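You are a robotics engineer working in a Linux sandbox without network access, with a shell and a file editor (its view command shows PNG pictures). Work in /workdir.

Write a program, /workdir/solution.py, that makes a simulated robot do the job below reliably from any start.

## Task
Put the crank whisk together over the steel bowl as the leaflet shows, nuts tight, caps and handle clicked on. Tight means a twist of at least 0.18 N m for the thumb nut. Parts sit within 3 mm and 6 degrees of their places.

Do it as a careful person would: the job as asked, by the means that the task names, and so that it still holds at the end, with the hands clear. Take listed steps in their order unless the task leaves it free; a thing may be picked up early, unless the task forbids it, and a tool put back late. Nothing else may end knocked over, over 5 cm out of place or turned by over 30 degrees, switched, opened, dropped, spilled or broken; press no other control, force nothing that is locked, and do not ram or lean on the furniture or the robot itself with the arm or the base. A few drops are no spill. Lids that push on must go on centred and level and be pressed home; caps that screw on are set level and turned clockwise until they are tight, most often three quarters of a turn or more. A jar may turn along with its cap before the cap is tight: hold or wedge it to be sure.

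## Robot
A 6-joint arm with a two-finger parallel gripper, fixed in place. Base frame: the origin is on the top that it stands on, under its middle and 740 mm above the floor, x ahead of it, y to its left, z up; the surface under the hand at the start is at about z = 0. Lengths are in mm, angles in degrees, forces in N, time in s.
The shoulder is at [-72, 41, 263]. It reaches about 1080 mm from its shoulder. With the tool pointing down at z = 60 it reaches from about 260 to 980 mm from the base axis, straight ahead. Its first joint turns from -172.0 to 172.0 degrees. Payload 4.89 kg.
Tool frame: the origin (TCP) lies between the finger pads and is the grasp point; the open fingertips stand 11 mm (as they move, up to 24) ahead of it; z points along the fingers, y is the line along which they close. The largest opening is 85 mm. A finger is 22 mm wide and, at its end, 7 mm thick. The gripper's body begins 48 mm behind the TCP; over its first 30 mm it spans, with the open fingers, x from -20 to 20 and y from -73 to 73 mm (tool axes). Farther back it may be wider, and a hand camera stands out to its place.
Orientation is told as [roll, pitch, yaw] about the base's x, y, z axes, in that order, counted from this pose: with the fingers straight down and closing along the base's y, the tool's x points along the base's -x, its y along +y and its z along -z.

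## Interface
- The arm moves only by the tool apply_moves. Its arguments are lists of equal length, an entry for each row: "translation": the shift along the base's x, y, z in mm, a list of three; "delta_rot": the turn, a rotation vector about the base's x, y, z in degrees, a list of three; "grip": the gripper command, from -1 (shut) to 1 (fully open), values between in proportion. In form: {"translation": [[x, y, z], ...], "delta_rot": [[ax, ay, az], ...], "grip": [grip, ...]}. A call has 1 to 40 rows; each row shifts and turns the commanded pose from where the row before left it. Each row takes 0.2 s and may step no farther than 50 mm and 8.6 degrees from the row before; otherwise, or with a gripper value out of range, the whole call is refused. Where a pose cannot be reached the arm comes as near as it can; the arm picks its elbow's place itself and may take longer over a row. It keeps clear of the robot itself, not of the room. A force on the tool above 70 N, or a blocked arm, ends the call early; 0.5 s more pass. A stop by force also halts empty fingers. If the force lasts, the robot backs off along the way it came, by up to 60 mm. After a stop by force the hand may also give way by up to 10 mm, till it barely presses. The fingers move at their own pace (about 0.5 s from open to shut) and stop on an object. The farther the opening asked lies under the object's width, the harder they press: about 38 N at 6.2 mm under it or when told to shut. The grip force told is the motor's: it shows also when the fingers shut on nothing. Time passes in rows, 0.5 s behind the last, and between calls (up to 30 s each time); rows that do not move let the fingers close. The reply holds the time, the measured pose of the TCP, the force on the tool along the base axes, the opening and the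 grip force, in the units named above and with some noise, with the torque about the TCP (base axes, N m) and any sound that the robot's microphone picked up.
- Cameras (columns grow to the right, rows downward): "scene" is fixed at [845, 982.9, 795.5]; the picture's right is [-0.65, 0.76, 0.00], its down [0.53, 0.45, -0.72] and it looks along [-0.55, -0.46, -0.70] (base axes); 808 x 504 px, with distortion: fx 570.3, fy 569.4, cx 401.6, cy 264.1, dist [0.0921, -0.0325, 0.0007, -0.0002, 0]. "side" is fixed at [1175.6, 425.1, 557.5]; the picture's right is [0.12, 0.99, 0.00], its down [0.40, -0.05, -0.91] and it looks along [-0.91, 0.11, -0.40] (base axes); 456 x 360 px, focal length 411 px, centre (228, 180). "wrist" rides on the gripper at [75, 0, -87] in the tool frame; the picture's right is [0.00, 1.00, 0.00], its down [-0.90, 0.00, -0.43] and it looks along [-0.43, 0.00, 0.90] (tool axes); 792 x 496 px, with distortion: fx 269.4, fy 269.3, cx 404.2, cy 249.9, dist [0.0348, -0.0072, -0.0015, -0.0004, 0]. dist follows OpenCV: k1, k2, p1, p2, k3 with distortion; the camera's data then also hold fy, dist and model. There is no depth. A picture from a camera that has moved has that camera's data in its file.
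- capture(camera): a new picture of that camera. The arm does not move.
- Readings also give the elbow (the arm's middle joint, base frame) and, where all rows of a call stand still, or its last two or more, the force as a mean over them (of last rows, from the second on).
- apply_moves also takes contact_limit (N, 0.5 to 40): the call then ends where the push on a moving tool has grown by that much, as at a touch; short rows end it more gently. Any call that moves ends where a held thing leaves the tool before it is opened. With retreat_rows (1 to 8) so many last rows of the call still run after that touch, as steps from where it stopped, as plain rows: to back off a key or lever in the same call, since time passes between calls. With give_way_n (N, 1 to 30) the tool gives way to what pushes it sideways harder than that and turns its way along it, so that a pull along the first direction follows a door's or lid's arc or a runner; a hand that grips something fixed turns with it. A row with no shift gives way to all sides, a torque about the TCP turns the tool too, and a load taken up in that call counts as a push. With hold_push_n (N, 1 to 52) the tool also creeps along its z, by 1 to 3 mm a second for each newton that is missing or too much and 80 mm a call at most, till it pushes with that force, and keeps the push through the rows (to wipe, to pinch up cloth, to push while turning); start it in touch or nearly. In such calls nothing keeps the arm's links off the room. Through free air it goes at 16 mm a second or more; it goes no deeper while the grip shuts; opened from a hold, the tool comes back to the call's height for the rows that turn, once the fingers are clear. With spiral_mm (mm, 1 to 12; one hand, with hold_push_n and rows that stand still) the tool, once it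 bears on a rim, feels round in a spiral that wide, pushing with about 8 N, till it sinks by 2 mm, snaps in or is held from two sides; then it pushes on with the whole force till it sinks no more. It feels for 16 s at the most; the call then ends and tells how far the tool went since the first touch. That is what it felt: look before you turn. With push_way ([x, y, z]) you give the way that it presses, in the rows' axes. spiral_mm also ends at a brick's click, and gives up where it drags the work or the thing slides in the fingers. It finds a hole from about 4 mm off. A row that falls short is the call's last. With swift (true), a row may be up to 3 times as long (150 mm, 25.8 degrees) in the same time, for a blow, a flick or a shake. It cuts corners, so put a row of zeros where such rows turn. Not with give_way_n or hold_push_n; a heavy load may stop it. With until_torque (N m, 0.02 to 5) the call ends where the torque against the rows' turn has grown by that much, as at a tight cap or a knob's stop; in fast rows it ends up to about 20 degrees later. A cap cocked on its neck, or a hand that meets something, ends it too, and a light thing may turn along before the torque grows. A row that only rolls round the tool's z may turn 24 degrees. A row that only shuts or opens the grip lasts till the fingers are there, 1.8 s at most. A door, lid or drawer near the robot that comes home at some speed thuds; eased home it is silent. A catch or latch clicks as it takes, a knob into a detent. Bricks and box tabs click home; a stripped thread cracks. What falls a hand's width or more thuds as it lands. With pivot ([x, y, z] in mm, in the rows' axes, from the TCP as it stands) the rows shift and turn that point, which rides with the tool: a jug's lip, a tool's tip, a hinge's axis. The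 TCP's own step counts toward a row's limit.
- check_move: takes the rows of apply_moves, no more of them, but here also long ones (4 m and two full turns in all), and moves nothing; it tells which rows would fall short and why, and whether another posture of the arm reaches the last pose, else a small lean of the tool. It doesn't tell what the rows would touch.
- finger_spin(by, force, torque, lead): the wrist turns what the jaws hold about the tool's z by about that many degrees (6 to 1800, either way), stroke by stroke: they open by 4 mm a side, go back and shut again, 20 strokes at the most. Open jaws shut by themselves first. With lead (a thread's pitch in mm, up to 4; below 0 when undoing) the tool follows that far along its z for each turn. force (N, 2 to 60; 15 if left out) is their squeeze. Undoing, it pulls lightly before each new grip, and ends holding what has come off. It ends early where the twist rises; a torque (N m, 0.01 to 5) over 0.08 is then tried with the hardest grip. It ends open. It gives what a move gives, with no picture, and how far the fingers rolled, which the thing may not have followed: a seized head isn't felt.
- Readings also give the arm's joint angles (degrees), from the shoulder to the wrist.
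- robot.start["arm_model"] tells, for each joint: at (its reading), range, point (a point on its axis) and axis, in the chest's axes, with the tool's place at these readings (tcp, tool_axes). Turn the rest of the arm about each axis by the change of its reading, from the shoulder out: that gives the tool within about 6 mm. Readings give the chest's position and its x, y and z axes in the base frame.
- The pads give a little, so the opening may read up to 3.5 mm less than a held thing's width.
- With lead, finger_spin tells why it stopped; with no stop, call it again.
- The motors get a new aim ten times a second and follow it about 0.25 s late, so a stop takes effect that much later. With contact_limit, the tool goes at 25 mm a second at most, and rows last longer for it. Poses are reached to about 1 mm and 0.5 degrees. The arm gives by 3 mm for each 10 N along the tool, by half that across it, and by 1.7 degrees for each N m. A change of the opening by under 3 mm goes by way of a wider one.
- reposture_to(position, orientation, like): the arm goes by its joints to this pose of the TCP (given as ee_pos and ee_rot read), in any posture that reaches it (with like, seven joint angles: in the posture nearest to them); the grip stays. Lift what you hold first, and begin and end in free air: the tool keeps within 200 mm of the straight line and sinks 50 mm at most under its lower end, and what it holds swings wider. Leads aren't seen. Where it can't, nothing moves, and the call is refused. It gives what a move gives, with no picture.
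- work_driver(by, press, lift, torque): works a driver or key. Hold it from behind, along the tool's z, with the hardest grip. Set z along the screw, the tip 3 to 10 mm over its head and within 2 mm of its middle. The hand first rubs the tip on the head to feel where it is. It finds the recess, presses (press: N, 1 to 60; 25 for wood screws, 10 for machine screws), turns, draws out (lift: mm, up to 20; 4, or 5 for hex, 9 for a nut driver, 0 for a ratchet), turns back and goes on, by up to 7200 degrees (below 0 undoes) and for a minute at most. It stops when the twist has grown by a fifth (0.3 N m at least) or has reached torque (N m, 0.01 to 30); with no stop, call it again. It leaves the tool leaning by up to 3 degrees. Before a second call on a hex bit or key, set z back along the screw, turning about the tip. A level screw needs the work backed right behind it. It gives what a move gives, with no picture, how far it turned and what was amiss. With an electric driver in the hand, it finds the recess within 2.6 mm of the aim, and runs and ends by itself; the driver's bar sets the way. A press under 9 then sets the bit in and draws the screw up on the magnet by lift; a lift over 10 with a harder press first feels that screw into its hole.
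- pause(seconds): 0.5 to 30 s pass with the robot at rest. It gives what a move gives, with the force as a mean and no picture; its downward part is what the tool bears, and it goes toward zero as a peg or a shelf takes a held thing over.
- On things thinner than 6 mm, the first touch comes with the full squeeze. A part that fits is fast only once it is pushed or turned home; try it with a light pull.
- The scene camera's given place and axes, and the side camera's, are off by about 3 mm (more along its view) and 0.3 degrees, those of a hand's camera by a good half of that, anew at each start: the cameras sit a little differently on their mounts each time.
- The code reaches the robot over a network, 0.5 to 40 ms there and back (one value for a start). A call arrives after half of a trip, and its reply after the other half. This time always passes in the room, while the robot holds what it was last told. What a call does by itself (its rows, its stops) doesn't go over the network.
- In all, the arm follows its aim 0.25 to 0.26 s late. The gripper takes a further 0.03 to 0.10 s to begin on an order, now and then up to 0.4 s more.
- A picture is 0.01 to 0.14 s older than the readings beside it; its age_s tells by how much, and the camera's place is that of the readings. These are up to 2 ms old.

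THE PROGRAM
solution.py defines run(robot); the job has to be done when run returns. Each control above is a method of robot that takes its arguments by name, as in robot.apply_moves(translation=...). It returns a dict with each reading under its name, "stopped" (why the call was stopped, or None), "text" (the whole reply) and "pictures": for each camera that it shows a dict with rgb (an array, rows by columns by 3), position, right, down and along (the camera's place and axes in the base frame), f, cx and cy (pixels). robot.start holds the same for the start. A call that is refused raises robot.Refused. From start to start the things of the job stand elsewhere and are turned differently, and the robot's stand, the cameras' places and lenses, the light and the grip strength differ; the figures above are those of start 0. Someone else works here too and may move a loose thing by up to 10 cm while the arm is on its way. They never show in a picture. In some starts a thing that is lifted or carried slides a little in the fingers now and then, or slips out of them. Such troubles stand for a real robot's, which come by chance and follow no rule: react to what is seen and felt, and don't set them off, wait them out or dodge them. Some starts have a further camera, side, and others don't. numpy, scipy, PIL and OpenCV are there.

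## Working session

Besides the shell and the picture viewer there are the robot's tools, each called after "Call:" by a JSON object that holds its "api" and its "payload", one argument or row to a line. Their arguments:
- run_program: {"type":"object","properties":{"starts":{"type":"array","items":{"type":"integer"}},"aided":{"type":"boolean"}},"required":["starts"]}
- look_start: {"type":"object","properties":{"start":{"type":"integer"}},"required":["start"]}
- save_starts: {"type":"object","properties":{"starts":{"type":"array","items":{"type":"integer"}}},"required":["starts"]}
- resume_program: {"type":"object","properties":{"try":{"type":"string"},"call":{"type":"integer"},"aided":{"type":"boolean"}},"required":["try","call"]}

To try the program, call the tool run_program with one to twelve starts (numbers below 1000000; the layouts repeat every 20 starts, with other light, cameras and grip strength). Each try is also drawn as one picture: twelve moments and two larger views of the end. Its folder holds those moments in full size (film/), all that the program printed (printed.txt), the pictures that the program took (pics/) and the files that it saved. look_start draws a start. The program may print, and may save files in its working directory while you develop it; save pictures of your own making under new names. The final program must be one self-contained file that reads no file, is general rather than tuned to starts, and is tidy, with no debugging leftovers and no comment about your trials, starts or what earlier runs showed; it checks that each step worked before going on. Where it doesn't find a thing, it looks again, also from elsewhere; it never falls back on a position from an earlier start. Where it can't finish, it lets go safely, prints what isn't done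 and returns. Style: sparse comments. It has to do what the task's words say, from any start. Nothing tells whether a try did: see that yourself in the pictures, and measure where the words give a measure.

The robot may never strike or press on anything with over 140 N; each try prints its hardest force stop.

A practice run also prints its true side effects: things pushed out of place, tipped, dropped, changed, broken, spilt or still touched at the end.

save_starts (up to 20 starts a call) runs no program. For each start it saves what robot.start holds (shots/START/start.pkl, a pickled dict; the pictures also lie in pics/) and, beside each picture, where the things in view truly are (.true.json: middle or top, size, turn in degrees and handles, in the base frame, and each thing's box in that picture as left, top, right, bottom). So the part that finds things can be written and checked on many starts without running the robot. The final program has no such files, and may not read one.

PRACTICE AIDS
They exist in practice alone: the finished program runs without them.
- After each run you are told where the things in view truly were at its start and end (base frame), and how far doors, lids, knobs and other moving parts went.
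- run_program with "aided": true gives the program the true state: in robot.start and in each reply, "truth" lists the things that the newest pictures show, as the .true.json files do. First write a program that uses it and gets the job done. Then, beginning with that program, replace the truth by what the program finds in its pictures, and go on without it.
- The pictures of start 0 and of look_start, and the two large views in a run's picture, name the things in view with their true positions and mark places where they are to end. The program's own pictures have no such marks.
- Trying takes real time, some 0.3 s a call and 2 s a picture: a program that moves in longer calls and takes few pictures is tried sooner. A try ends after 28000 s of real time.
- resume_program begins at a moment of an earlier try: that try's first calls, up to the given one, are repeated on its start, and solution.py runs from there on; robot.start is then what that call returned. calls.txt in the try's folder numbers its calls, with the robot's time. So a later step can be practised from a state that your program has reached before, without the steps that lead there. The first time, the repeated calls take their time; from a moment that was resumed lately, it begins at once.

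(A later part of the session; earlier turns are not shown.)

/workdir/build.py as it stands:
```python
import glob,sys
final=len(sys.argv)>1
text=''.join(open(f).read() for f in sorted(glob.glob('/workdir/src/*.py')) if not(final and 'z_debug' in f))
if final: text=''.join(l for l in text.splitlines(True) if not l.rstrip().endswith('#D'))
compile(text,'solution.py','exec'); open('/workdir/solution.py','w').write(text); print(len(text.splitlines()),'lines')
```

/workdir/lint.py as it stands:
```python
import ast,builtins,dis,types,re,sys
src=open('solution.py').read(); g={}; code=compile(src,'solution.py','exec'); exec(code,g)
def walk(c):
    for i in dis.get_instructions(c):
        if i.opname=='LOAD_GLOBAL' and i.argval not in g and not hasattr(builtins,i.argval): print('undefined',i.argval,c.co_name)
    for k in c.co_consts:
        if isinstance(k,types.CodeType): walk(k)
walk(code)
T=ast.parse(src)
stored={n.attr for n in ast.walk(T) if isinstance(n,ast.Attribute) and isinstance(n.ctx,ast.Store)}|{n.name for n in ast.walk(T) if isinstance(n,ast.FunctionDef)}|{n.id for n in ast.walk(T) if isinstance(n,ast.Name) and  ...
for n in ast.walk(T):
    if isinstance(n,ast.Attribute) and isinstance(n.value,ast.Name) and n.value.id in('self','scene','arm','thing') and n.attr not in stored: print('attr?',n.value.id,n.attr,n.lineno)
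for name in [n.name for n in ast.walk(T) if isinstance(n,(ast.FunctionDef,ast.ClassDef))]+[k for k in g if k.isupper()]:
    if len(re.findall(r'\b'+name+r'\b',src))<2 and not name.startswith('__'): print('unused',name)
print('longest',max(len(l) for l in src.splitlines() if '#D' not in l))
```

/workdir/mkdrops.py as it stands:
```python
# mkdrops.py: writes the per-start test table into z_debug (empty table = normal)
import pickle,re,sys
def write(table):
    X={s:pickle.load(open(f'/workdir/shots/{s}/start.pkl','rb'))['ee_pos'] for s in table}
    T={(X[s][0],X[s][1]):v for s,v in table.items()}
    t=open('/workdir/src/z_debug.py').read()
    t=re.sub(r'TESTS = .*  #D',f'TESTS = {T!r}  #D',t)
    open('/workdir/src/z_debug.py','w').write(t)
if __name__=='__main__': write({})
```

```bash
cd /workdir && python3 mkdrops.py && python3 build.py final && python3 lint.py; cp solution.py final_040.py; sed -n 1,560p solution.py
```

```text
2323 lines
longest 146
"""Assembles the crank whisk over the steel bowl, in the order of the leaflet. Millimetres and degrees."""
import collections
import contextlib
import functools
import itertools

import cv2
import numpy as np
from scipy import ndimage, sparse
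from scipy.sparse.csgraph import dijkstra
from scipy.spatial.transform import Rotation

X, Y, Z = np.eye(3)
ZERO = np.zeros(3)
DOWN = np.diag([-1.0, 1.0, -1.0])


class Trouble(Exception):
    """A step did not go as meant."""


class Missing(Exception):
    """Something that the job needs is nowhere to be seen."""


# ---------------------------------------------------------------- geometry

def norm(v):
    return np.sqrt(np.einsum("...i,...i", v, v))


def cross(a, b):
    return np.array([a[1] * b[2] - a[2] * b[1], a[2] * b[0] - a[0] * b[2], a[0] * b[1] - a[1] * b[0]])


def unit(v):
    return v / np.maximum(norm(v), 1e-9)[..., None]


def turn(vector):
    return cv2.Rodrigues(np.radians(np.asarray(vector, float)))[0]


def turn_vector(matrix):
    return Rotation.from_matrix(matrix).as_rotvec(degrees=True)


def heading(angle):
    return np.array([np.cos(np.radians(angle)), np.sin(np.radians(angle)), 0.0])


def bearing(v):
    return np.degrees(np.arctan2(v[1], v[0]))


def angle_between(a, b):
    return np.degrees(np.arccos(np.clip(a @ b, -1, 1)))


def wrap(angle, period=360):
    return (angle + period / 2) % period - period / 2


def flat(v):
    return v * (X + Y)


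class Pose:
    def __init__(self, p=ZERO, R=np.eye(3)):
        self.p, self.R = np.array(p, float), np.array(R, float)

    def __matmul__(self, other):
        return Pose(self.out(other.p), self.R @ other.R)

    def inverse(self):
        return Pose(-self.p @ self.R, self.R.T)

    def out(self, points):
        return np.asarray(points) @ self.R.T + self.p

    def into(self, points):
        return (np.asarray(points) - self.p) @ self.R

    def shifted(self, by):
        return Pose(self.p + by, self.R)

    def nudged(self, twist):
        return Pose(self.p + twist[:3], turn(twist[3:]) @ self.R)

    def toward(self, other, share):
        return self.nudged(share * np.r_[other.p - self.p, turn_vector(other.R @ self.R.T)])

    @property
    def axis(self):
        return self.R[:, 2]

    @property
    def yaw(self):
        return bearing(self.R[:, 0])

    @property
    def tilt(self):
        return angle_between(self.axis, Z)

    @property
    def roll(self):
        return -bearing(-self.R[2]) if self.tilt > 10 else 0.0


def upright(p, yaw=0.0):
    return Pose(p, turn(yaw * Z))


def along(p, axis):
    x = unit(cross(Y if abs(axis[1]) < 0.9 else X, axis))
    return Pose(p, np.c_[x, cross(axis, x), axis])


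def tool_pose(p, yaw, lean=0.0):
    """Fingers down, the camera behind as seen along yaw; lean tips the fingers forward."""
    return Pose(p, turn(yaw * Z) @ turn(-lean * Y) @ DOWN)


class Solid:
    """A box, or a cylinder along its z, given by its half sizes."""

    def __init__(self, pose, half, round_):
        self.pose, self.half, self.round = pose, np.array(half, float), round_

    def moved(self, pose):
        return Solid(pose @ self.pose, self.half, self.round)

    def hides(self, points, eye):
        o = self.pose.into(eye)
        d = self.pose.into(points) - o + 1e-9
        t = np.sort([(-self.half - o) / d, (self.half - o) / d], axis=0)
        enter, leave = t[0].max(-1), t[1].min(-1)
        if self.round:
            a, b = (d[..., :2] ** 2).sum(-1), d[..., :2] @ o[:2]
            root = np.sqrt(np.maximum(b * b - a * (o[:2] @ o[:2] - self.half[0] ** 2), 0))
            enter, leave = np.maximum(enter, (-b - root) / a), np.minimum(leave, (-b + root) / a)
        return (enter < leave) & (enter < 1) & (leave > 0)

    def skin(self, gap):
        """Points over the surface, no farther apart than gap."""
        x, y, z = (np.linspace(-h, h, int(np.ceil(2 * h / gap)) + 1) for h in self.half)
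        if self.round:
            r = self.half[0]
            rings = [(r, h) for h in z] + [(q, h) for q in np.arange(r - gap, 0, -gap) for h in z[[0, -1]]]
            points = np.vstack([q * circle(max(6, int(6.3 * q / gap) + 1)) + h * Z for q, h in rings])
        else:
            points = np.array(list(itertools.product(x, y, z)))
            points = points[(np.abs(points) > self.half - 1e-6).any(1)]
        return self.pose.out(points)


def circle(count):
    a = (np.arange(count) + 0.5) * 2 * np.pi / count
    return np.c_[np.cos(a), np.sin(a), np.zeros(count)]


def box(x, y, z):
    low, high = np.array([x, y, z], float).T
    return Solid(Pose((low + high) / 2), (high - low) / 2, False)


def rod(radius, z0, z1, x=0.0, y=0.0):
    return Solid(Pose([x, y, (z0 + z1) / 2]), [radius, radius, (z1 - z0) / 2], True)


class Obstacles:
    def __init__(self, solids):
        self.axes = np.float32([solid.pose.R.T for solid in solids]).reshape(-1, 3, 3)
        self.centres = self.axes @ np.float32([solid.pose.p for solid in solids]).reshape(-1, 3, 1)
        self.halves = np.float32([solid.half for solid in solids]).reshape(-1, 3, 1)
        self.round = np.array([solid.round for solid in solids], bool)

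    def distances(self, points, which=slice(None)):
        q, round_ = np.abs(self.axes[which] @ np.float32(points).T - self.centres[which]), self.round[which]
        q[round_, 0] = np.sqrt(q[round_, 0] ** 2 + q[round_, 1] ** 2)
        q[round_, 1] = -1e3
        q -= self.halves[which]
        return np.sqrt((np.maximum(q, 0) ** 2).sum(1)) + np.minimum(q.max(1), 0)

    def gap(self, points, radii=0.0, far=40.0):
        """The least distance of these balls from the solids, up to far."""
        middle = points[::max(len(points) // 16, 1)].mean(0)
        near = self.distances(middle[None])[:, 0] < (norm(points - middle) + radii).max() + far
        return float((self.distances(points, near) - radii).min(initial=far)) if near.any() else far


def hidden_by(solids, points, eye):
    hidden = np.zeros(np.shape(points)[:-1], bool)
    for solid in solids:
        hidden |= solid.hides(points, eye)
    return hidden


def rim(radius, z, face=1, x=0.0, y=0.0, hole=False):
    """Edge samples of a circle: place, tangent and the normals of the two faces that meet there."""
    out = circle(int(np.clip(4 * radius, 24, 120)))
    return np.stack([radius * out + [x, y, z], np.cross(Z, out), face * Z + 0 * out, -out if hole else out], 1)


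def ridge(a, b, first, second, gap=3.0):
    a, b = np.array(a, float), np.array(b, float)
    count = int(np.clip(norm(b - a) / gap, 4, 50))
    return np.array([[a + (b - a) * (i + 0.5) / count, unit(b - a), first, second] for i in range(count)])


def top_ridges(x, y, z):
    return np.vstack([ridge([x[0], v, z], [x[1], v, z], Z, s * Y) for v, s in zip(y, (-1, 1))]
                     + [ridge([u, y[0], z], [u, y[1], z], Z, s * X) for u, s in zip(x, (-1, 1))])


class Shape:
    """Solids for clearance and hiding; edges and the flanks of rods for fitting to pictures."""

    def __init__(self, solids, edges=(), flanks=(), cover=None):
        self.solids, self.flanks = solids, flanks
        self.cover = solids if cover is None else cover
        self.edges = np.vstack(edges) if len(edges) else np.zeros((0, 4, 3))

    def outline(self, eye, creases):
        """Places, tangents and outward directions of the edges seen from eye, in the shape's axes."""
        place, tangent, first, second = self.edges.transpose(1, 0, 2)
        sight = unit(eye - place)
        a, b = (first * sight).sum(1), (second * sight).sum(1)
        keep = (a * b < 0) | (creases & (a > 0) & (b > 0))
        parts = [np.stack([place, tangent, unit(first + second)], 1)[keep]]
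        for flank in self.flanks:
            offset, radius, half = flat(eye - flank.pose.p), flank.half[0], flank.half[2]
            if norm(offset) > 1.5 * radius:
                for side in (-1, 1):
                    out = heading(bearing(offset) + side * np.degrees(np.arccos(radius / norm(offset))))
                    count = max(3, int(half))
                    parts.append(np.array([[flank.pose.p + radius * out + h * Z, Z, out]
                                           for h in (np.arange(count) + 0.5) / count * 2 * half - half]))
        return np.vstack(parts).transpose(1, 0, 2)


# ---------------------------------------------------------------- the parts and the hand

POST, SPINDLE, TAB, CRANK_ARM = 128.0, 42.0, 64.0, 50.0


def turned(*sections, hole=0.0, dome=0.0):
    """A round part from its sections (radius, bottom, top), with a hole in its top or a dome on it."""
    rods, top = [rod(*section) for section in sections], sections[-1][2]
    edges = [rim(r, z, face) for r, low, high in sections for z, face in ((low, -1), (high, 1))]
    if dome:
        return Shape([*rods, rod(3, top, top + dome)], edges, rods, rods)
    return Shape(rods, [*edges, rim(hole, top, hole=True)], rods)


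def both(make):
    return [item for side in (-1, 1) for item in make(side)]


STAND_RODS = both(lambda s: [rod(11, 30, 93, s * POST), rod(4, 93, 158, s * POST)])
CRANK_SOLIDS = [rod(29, 0, 10), box((0, 56.5), (-7, 7), (37, 45)), rod(10.6, 10, 45), rod(3, 45, 63, CRANK_ARM)]
LEVER = Shape(CRANK_SOLIDS, [rim(2.8, 62.5, x=CRANK_ARM), *[
    edge for z, face in ((45, 1), (37, -1)) for edge in (
        np.roll(rim(6.8, z, face, CRANK_ARM), 7, 0)[:14],
        *both(lambda s: [ridge([10, 7 * s, z], [50, 7 * s, z], face * Z, s * Y, 1.5)]))]], CRANK_SOLIDS[3:])
RACK_ENDS = both(lambda s: [box((s * 119 - 5, s * 119 + 5), (-33, 33), (8, 104))])
SHEET = Pose(ZERO, turn(59.5 * X))
SHAPES = {
    "stand": Shape(
        [box((-155, 155), (-70, 70), (0, 18)), rod(63, 18, 23), *both(lambda s: [rod(15, 18, 30, s * POST)]), *STAND_RODS],
        [top_ridges((-154.5, 154.5), (-69.5, 69.5), 16.5), *both(lambda s: [rim(11, 93, x=s * POST)])], STAND_RODS),
    "ring": Shape([rod(56, 0, 11)], [rim(56, 11), rim(56, 0, -1), rim(44, 11, hole=True)], [rod(56, 0, 11)]),
    "bowl": Shape([rod(44, 0, 12), rod(75, 12, 30), rod(88, 30, 55), rod(100, 55, 103)], [rim(101, 102)],
                  cover=[rod(62, 12, 30), rod(80, 30, 55), rod(88, 55, 80), rod(94, 80, 102)]),
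    "spacer": turned((11, 0, 40), hole=4.5),
    "bridge": Shape(
        [box((-147, 147), (-29, 29), (0, 12)), box((-20, 20), (29, 84), (0, 12)), rod(9, 12, 16), rod(4, 16, 73)],
        [top_ridges((-147, 147), (-29, 29), 12), top_ridges((-20, 20), (28, 84), 12), rim(11.5, 12, y=TAB, hole=True),
         *both(lambda s: [rim(5, 12, x=s * POST, hole=True), rim(21.25, 12, x=s * SPINDLE, hole=True)])]),
    "nut": turned((9, 0, 4), (14.7, 4, 16), hole=4.4),
    "whisk": Shape([rod(17.5, -99, -72), rod(11, -72, -55), rod(4.5, -55, -12), rod(20.5, -12, 0), rod(25, 0, 4), rod(4, 4, 32)],
                   [rim(25, 0, -1), rim(25, 4), rim(20.5, -8, -1), rim(16.5, -12, -1)],
                   [rod(25, 0, 4), rod(20.5, -8, 0), rod(2.6, -28, -12), rod(3.6, -39, -28), rod(3.7, 4, 22), rod(3, 22, 32)],
                   [rod(2.6, -39, -12), rod(16.5, -12, -8), rod(20.5, -8, 0), rod(25, 0, 4), rod(3, 4, 32)]),
    "gear": turned((14.3, 0, 10), (9, 10, 18), hole=4.1),
    "cap": turned((8, 0, 12.2), dome=2.2),
    "funnel": Shape([rod(11, 0, 28), rod(19, 28, 38), rod(25, 38, 46), rod(29, 46, 63)], [rim(29, 63), rim(10.5, 0, -1)],
                    [rod(29, 52, 63), rod(10.8, 2, 22)], [rod(10.5, 0, 28), rod(14, 28, 38), rod(20, 38, 51), rod(29, 51, 63)]),
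    "crank": Shape(CRANK_SOLIDS, [rim(29, 10), rim(29, 0, -1), rim(10.6, 45), rim(4.5, 45, hole=True), LEVER.edges], CRANK_SOLIDS[2:]),
    "handle": turned((11, 0, 19), (11.7, 19, 33.5), dome=4.5),
    "blue cap": turned((10.5, 0, 14.2), dome=2.8),
    "rack": Shape([box((-124, 124), (-33, 33), (104, 112)), box((-124, 124), (-40, 40), (0, 8)), *RACK_ENDS],
                  [top_ridges((-124, 124), (-33, 33), 112), top_ridges((-124, 124), (-40, 40), 8)]),
    "leaflet": Shape([box((-218, 218), (0, 308), (-10, 8)).moved(SHEET), box((-218, 218), (0, 195), (0, 3))]),
}


class Thing:
    """A thing on the table, or on its host once it is built in."""

    def __init__(self, kind, pose, score=1.0):
        self.kind, self.shape, self.score = kind, SHAPES[kind], score
        self.host, self.seat, self.fell = None, pose, False

    @property
    def pose(self):
        return self.seat if self.host is None else self.host.pose @ self.seat

    @pose.setter
    def pose(self, pose):
        self.seat = pose if self.host is None else self.host.pose.inverse() @ pose

    def hand_over(self, host):
        pose, self.host = self.pose, host
        self.pose = pose

    @property
    def skin(self):
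        return self.pose.out(skin_of(self.kind))

    @property
    def solids(self):
        return [solid.moved(self.pose) for solid in self.shape.solids]

    @property
    def cover(self):
        return [solid.moved(self.pose) for solid in self.shape.cover]


@functools.lru_cache(maxsize=None)
def skin_of(kind):
    return np.vstack([solid.skin(5 if solid.half.max() < 35 else 14) for solid in SHAPES[kind].solids])


def tip_ahead(width):
    return np.sqrt(57.15 ** 2 - (width / 2 - 6) ** 2) - 32.85


def finger_solids(width):
    tip, half = tip_ahead(width), width / 2
    return both(lambda s: [box((-11, 11), sorted((s * half, s * (half + 8))), (tip - 9, tip)),
                           box((-11, 11), sorted((s * half, s * (half + 13))), (tip - 38, tip - 9))])


def knuckle_solids(width):
    tip, half = tip_ahead(width), width / 2
    return [box((-20, 20), (-63 - 0.14 * width, 63 + 0.14 * width), (-95, -52)),
            *both(lambda s: [box((-14, 14), sorted((s * half, s * (half + 23))), (tip - 46, tip - 35)),
                             box((-19.5, 19.5), sorted((s * 0.5 * half, s * (0.75 * half + 43))), (-52, tip - 44))])]


HOUSING = [rod(39, -150, -86), box((-58, -30), (-18, 18), (-126, -82)), box((30, 70), (-17, 17), (-124, -89)),
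           box((66, 100), (-17, 17), (-119, -82))]


@functools.lru_cache(maxsize=None)
def hand_skin(width):
    """Points on the fingers, and on the rest of the hand."""
    return (np.vstack([solid.skin(6) for solid in finger_solids(width)]),
            np.vstack([solid.skin(13) for solid in knuckle_solids(width) + HOUSING]))


# ---------------------------------------------------------------- pictures

class View:
    """A picture with its camera; a hand camera's place follows from the tool's pose and the mount."""

    def __init__(self, picture, tool=None, width=0.0, mount=None):
        self.rgb = np.ascontiguousarray(picture["rgb"])
        self.focal = np.array([picture["f"], picture.get("fy", picture["f"])])
        self.centre = np.array([picture["cx"], picture["cy"]])
        self.dist = np.array(picture.get("dist", np.zeros(5)), float)
        self.fixed = Pose(picture["position"], np.c_[picture["right"], picture["down"], picture["along"]])
        self.tool, self.mount, self.width, self.labels = tool, mount, width, None

    @property
    def hand(self):
        return [] if self.tool is None else [solid.moved(self.tool) for solid in finger_solids(self.width) + knuckle_solids(self.width)]

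    @property
    def camera(self):
        return self.fixed if self.tool is None else self.tool @ self.mount

    def project(self, points, camera=None):
        c = (camera or self.camera).into(points)
        x, y = (np.clip(c[..., i] / np.maximum(c[..., 2], 1e-3), -1.9, 1.9) for i in (0, 1))
        k1, k2, p1, p2 = self.dist[:4]
        r2 = x * x + y * y
        gain = 1 + k1 * r2 + k2 * r2 * r2
        return self.centre + self.focal * np.stack([x * gain + 2 * p1 * x * y + p2 * (r2 + 2 * x * x),
                                                    y * gain + p1 * (r2 + 2 * y * y) + 2 * p2 * x * y], -1)

    def rays(self, pixels):
        pixels = np.asarray(pixels, float)
        plain = cv2.undistortPoints(((pixels - self.centre) / self.focal).reshape(-1, 1, 2), np.eye(3), self.dist)
        return unit(np.c_[plain[:, 0], np.ones(len(plain))] @ self.camera.R.T).reshape(*pixels.shape[:-1], 3)

    def shows(self, points, solids=(), border=3):
        uv = self.project(points)
        inside = ((uv > border) & (uv < np.array(self.rgb.shape[1::-1]) - 1 - border)).all(-1)
        return inside & ~hidden_by([*self.hand, *solids], points, self.camera.p)

    def contrast(self):
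        """Brightness and two stretched colour differences."""
        mix = np.array([[0.3, 0.5, 0.2], [1.0, -1.0, 0.0], [0.3, 0.3, -0.6]], np.float32)
        return cv2.transform(self.rgb.astype(np.float32), mix)


def sample(image, pixels):
    grid = np.asarray(pixels, np.float32).reshape(-1, 2)
    padded = np.pad(grid, ((0, -len(grid) % 512), (0, 0))).reshape(-1, 512, 2)
    if not len(grid):
        return np.zeros((*np.shape(pixels)[:-1], *image.shape[2:]), np.float32)
    values = cv2.remap(image, padded, None, cv2.INTER_LINEAR, borderMode=cv2.BORDER_REPLICATE)
    return values.reshape(-1, *image.shape[2:])[:len(grid)].reshape(*np.shape(pixels)[:-1], *image.shape[2:])


class Trace:
    """A shape's outline in one view, with the picture's edge strength across each of its samples."""
    STEP = 0.5

    def __init__(self, view, shape, pose, solids, reach, creases=False):
        place, tangent, out = shape.outline(pose.into(view.camera.p), creases)
        own = [solid.moved(pose) for solid in shape.cover]
        seen = view.shows(pose.out(place + 0.8 * out), [*own, *solids])
        self.view, self.place, self.share = view, place[seen], seen.mean() if len(seen) else 0.0
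        points = pose.out(self.place)
        self.pixel = view.project(points)
        ahead = unit(view.project(points + 0.1 * tangent[seen] @ pose.R.T) - self.pixel)
        normal = ahead[:, ::-1] * [1, -1]
        outward = view.project(points + 0.1 * out[seen] @ pose.R.T) - self.pixel
        self.normal = normal * np.where((normal * outward).sum(1) < 0, -1, 1)[:, None]
        self.offsets = np.arange(-reach - 1, reach + 1.01, self.STEP)
        across = self.pixel[:, None] + self.offsets[:, None] * self.normal[:, None]
        image = view.contrast()
        profile = sum(sample(image, across + s * ahead[:, None]) for s in (-1, 0, 1)) / 3
        self.strength = norm(ndimage.gaussian_filter1d(profile, 1.3, axis=1, order=1, mode="nearest")) / self.STEP

    def shift(self, pose, camera=None):
        """How far the samples lie outside their first places, in pixels, at another pose."""
        return ((self.view.project(pose.out(self.place), camera) - self.pixel) * self.normal).sum(-1)

    def slopes(self, pose, ways):
        return 20 * np.array([self.shift(pose.nudged(0.05 * way)) for way in ways]).T

    def score(self, shifts):
        index = np.clip(np.rint((shifts - self.offsets[0]) / self.STEP).astype(int), 0, len(self.offsets) - 1)
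        s = self.strength[np.arange(len(self.place)), index]
        return (s / (s + 8)).sum(-1)

    def nearest_edges(self, spread):
        """The offset of the likeliest edge at each sample, and its weight."""
        s = self.strength
        peak = (s[:, 1:-1] >= s[:, :-2]) & (s[:, 1:-1] > s[:, 2:])
        worth = peak * np.sqrt(s[:, 1:-1]) * np.exp(-0.5 * (self.offsets[1:-1] / spread) ** 2)
        rows, best = np.arange(len(s)), worth.argmax(1) + 1
        a, b, c = s[rows, best - 1], s[rows, best], s[rows, best + 1]
        fine = np.clip(0.5 * (a - c) / np.minimum(a - 2 * b + c, -1e-6), -1, 1)
        return self.offsets[best] + fine * self.STEP, peak.any(1) * b ** 2 / (b ** 2 + 16)


def robust_step(jacobian, offsets, weights, scale, prior, gone=0.0):
    step = np.zeros(jacobian.shape[1])
    for width in (4 * scale, 2 * scale, scale, scale):
        w = weights / (1 + ((offsets - jacobian @ step) / width) ** 2) ** 2
        step = np.linalg.solve(jacobian.T @ (w[:, None] * jacobian) + np.diag(prior), jacobian.T @ (w * offsets) - prior * gone)
    return step


SLIDE = np.eye(6)[:2]
SLIDE_TURN = np.eye(6)[[0, 1, 5]]
TURN = np.eye(6)[[5]]
SHIFT = np.eye(6)[:3]
FREE = np.eye(6)


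def slides(*directions):
    return np.c_[np.array(directions), np.zeros((len(directions), 3))]


def swings(*axes, lever=ZERO):
    """Turns about a pivot from which the shape's origin lies at lever."""
    return np.c_[np.radians(np.cross(axes, lever)), axes]


def dangling(pose, tool):
    """The twists by which a part that is held by its rim may give way."""
    closing, lever = tool.R[:, 1], pose.p - tool.p
    return np.r_[swings(Z, unit(cross(Z, closing)), lever=lever), slides(Z), swings(closing, lever=lever)]


def fit(shape, pose, views, ways, solids=(), search=0.0, creases=False, doubt=10.0):
    """Moves a shape along the given twists, by about doubt at most, till its outline lies on the pictures' edges.

    The first two twists are searched over a wider range. Returns the pose and the share of the outline that is matched."""
    def traces(reach):
        found = [Trace(view, shape, pose, solids, reach, creases) for view in views]
        found = [trace for trace in found if len(trace.place)]
        return found, [trace.slopes(pose, ways) for trace in found]

    if search:
        nearest = min(norm(view.camera.p - pose.p) for view in views)
        pitch = nearest / views[0].focal[0]
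        found, slopes = traces(np.ceil(1.5 * search / pitch) + 2)
        steps = np.linspace(-search, search, 2 * int(min(np.ceil(search / pitch), 16)) + 1)
        grid = np.array(list(itertools.product(steps, repeat=len(ways[:2]))))
        grid = grid[norm(grid) <= search + 1e-6]
        if found:
            worth = sum(trace.score(grid @ slope[:, :2].T) for trace, slope in zip(found, slopes))
            worth *= 1 - 0.08 * (norm(grid) / search) ** 2
            pose = pose.nudged(grid[worth.argmax()] @ ways[:2])
    matched, gone = 0.0, np.zeros(len(ways))
    for spread in (3.0, 2.0, 1.2, 1.0):
        found, slopes = traces(np.ceil(2 * spread))
        if sum(len(trace.place) for trace in found) < 12:
            return pose, 0.0
        offsets, weights = np.hstack([trace.nearest_edges(spread) for trace in found])
        jacobian = np.c_[np.vstack(slopes), np.ones(len(offsets))]
        prior = len(offsets) * np.r_[0.006 / np.square(doubt) * np.ones(len(ways)), 0.02]
        step = robust_step(jacobian, offsets, weights, 0.5 * spread, prior, np.r_[gone, 0])
        pose, gone = pose.nudged(step[:-1] @ ways), gone + step[:-1]
        matched = np.mean(weights * (np.abs(offsets - jacobian @ step) < 0.8))
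    return pose, matched


def best_fit(shape, poses, *arguments, **options):
    return max((fit(shape, pose, *arguments, **options) for pose in poses), key=lambda item: item[1])


def calibrate(mount, views, things):
    """Finds how the hand camera sits on the tool from several views of upright things; changes mount and their poses."""
    for spread in (4.0, 3.0, 2.0, 1.2, 1.0, 1.0):
        blocks, edges = [], []
        for index, thing in enumerate(things):
            others = [solid for other in things if other is not thing for solid in other.cover]
            for trace in (Trace(view, thing.shape, thing.pose, others, np.ceil(2 * spread)) for view in views):
                if len(trace.place):
                    block = np.zeros((len(trace.place), 6 + 4 * len(things)))
                    block[:, :6] = 20 * np.array([trace.shift(thing.pose, trace.view.tool @ mount.nudged(0.05 * way)) for way in FREE]).T
                    block[:, 6 + 4 * index:10 + 4 * index] = np.c_[trace.slopes(thing.pose, SLIDE_TURN), np.ones(len(block))]
                    blocks.append(block)
                    edges.append(trace.nearest_edges(spread))
        step = robust_step(np.vstack(blocks), *np.hstack(edges), 0.5 * spread, np.r_[0.1, 0.1, 0.1, 5, 5, 5, [0.02, 0.02, 0.02, 5] * len(things)])
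        better = mount.nudged(step[:6])
        mount.p, mount.R = better.p, better.R
        for thing, own in zip(things, step[6:].reshape(-1, 4)):
            thing.pose = thing.pose.nudged(own[:3] @ SLIDE_TURN)


# ---------------------------------------------------------------- finding things by their colours

UNSEEN, WOOD, BEECH, TEAL, BLUE, RED, ORANGE, YELLOW, PALE, DARK, OTHER = range(11)


def tints(rgb):
    r, g, b = np.log(cv2.GaussianBlur(rgb.astype(np.float32), (0, 0), 0.6) + 6).transpose(2, 0, 1)
    return np.dstack([r - g, b - g, g])


def table_tint(views, middle):
```

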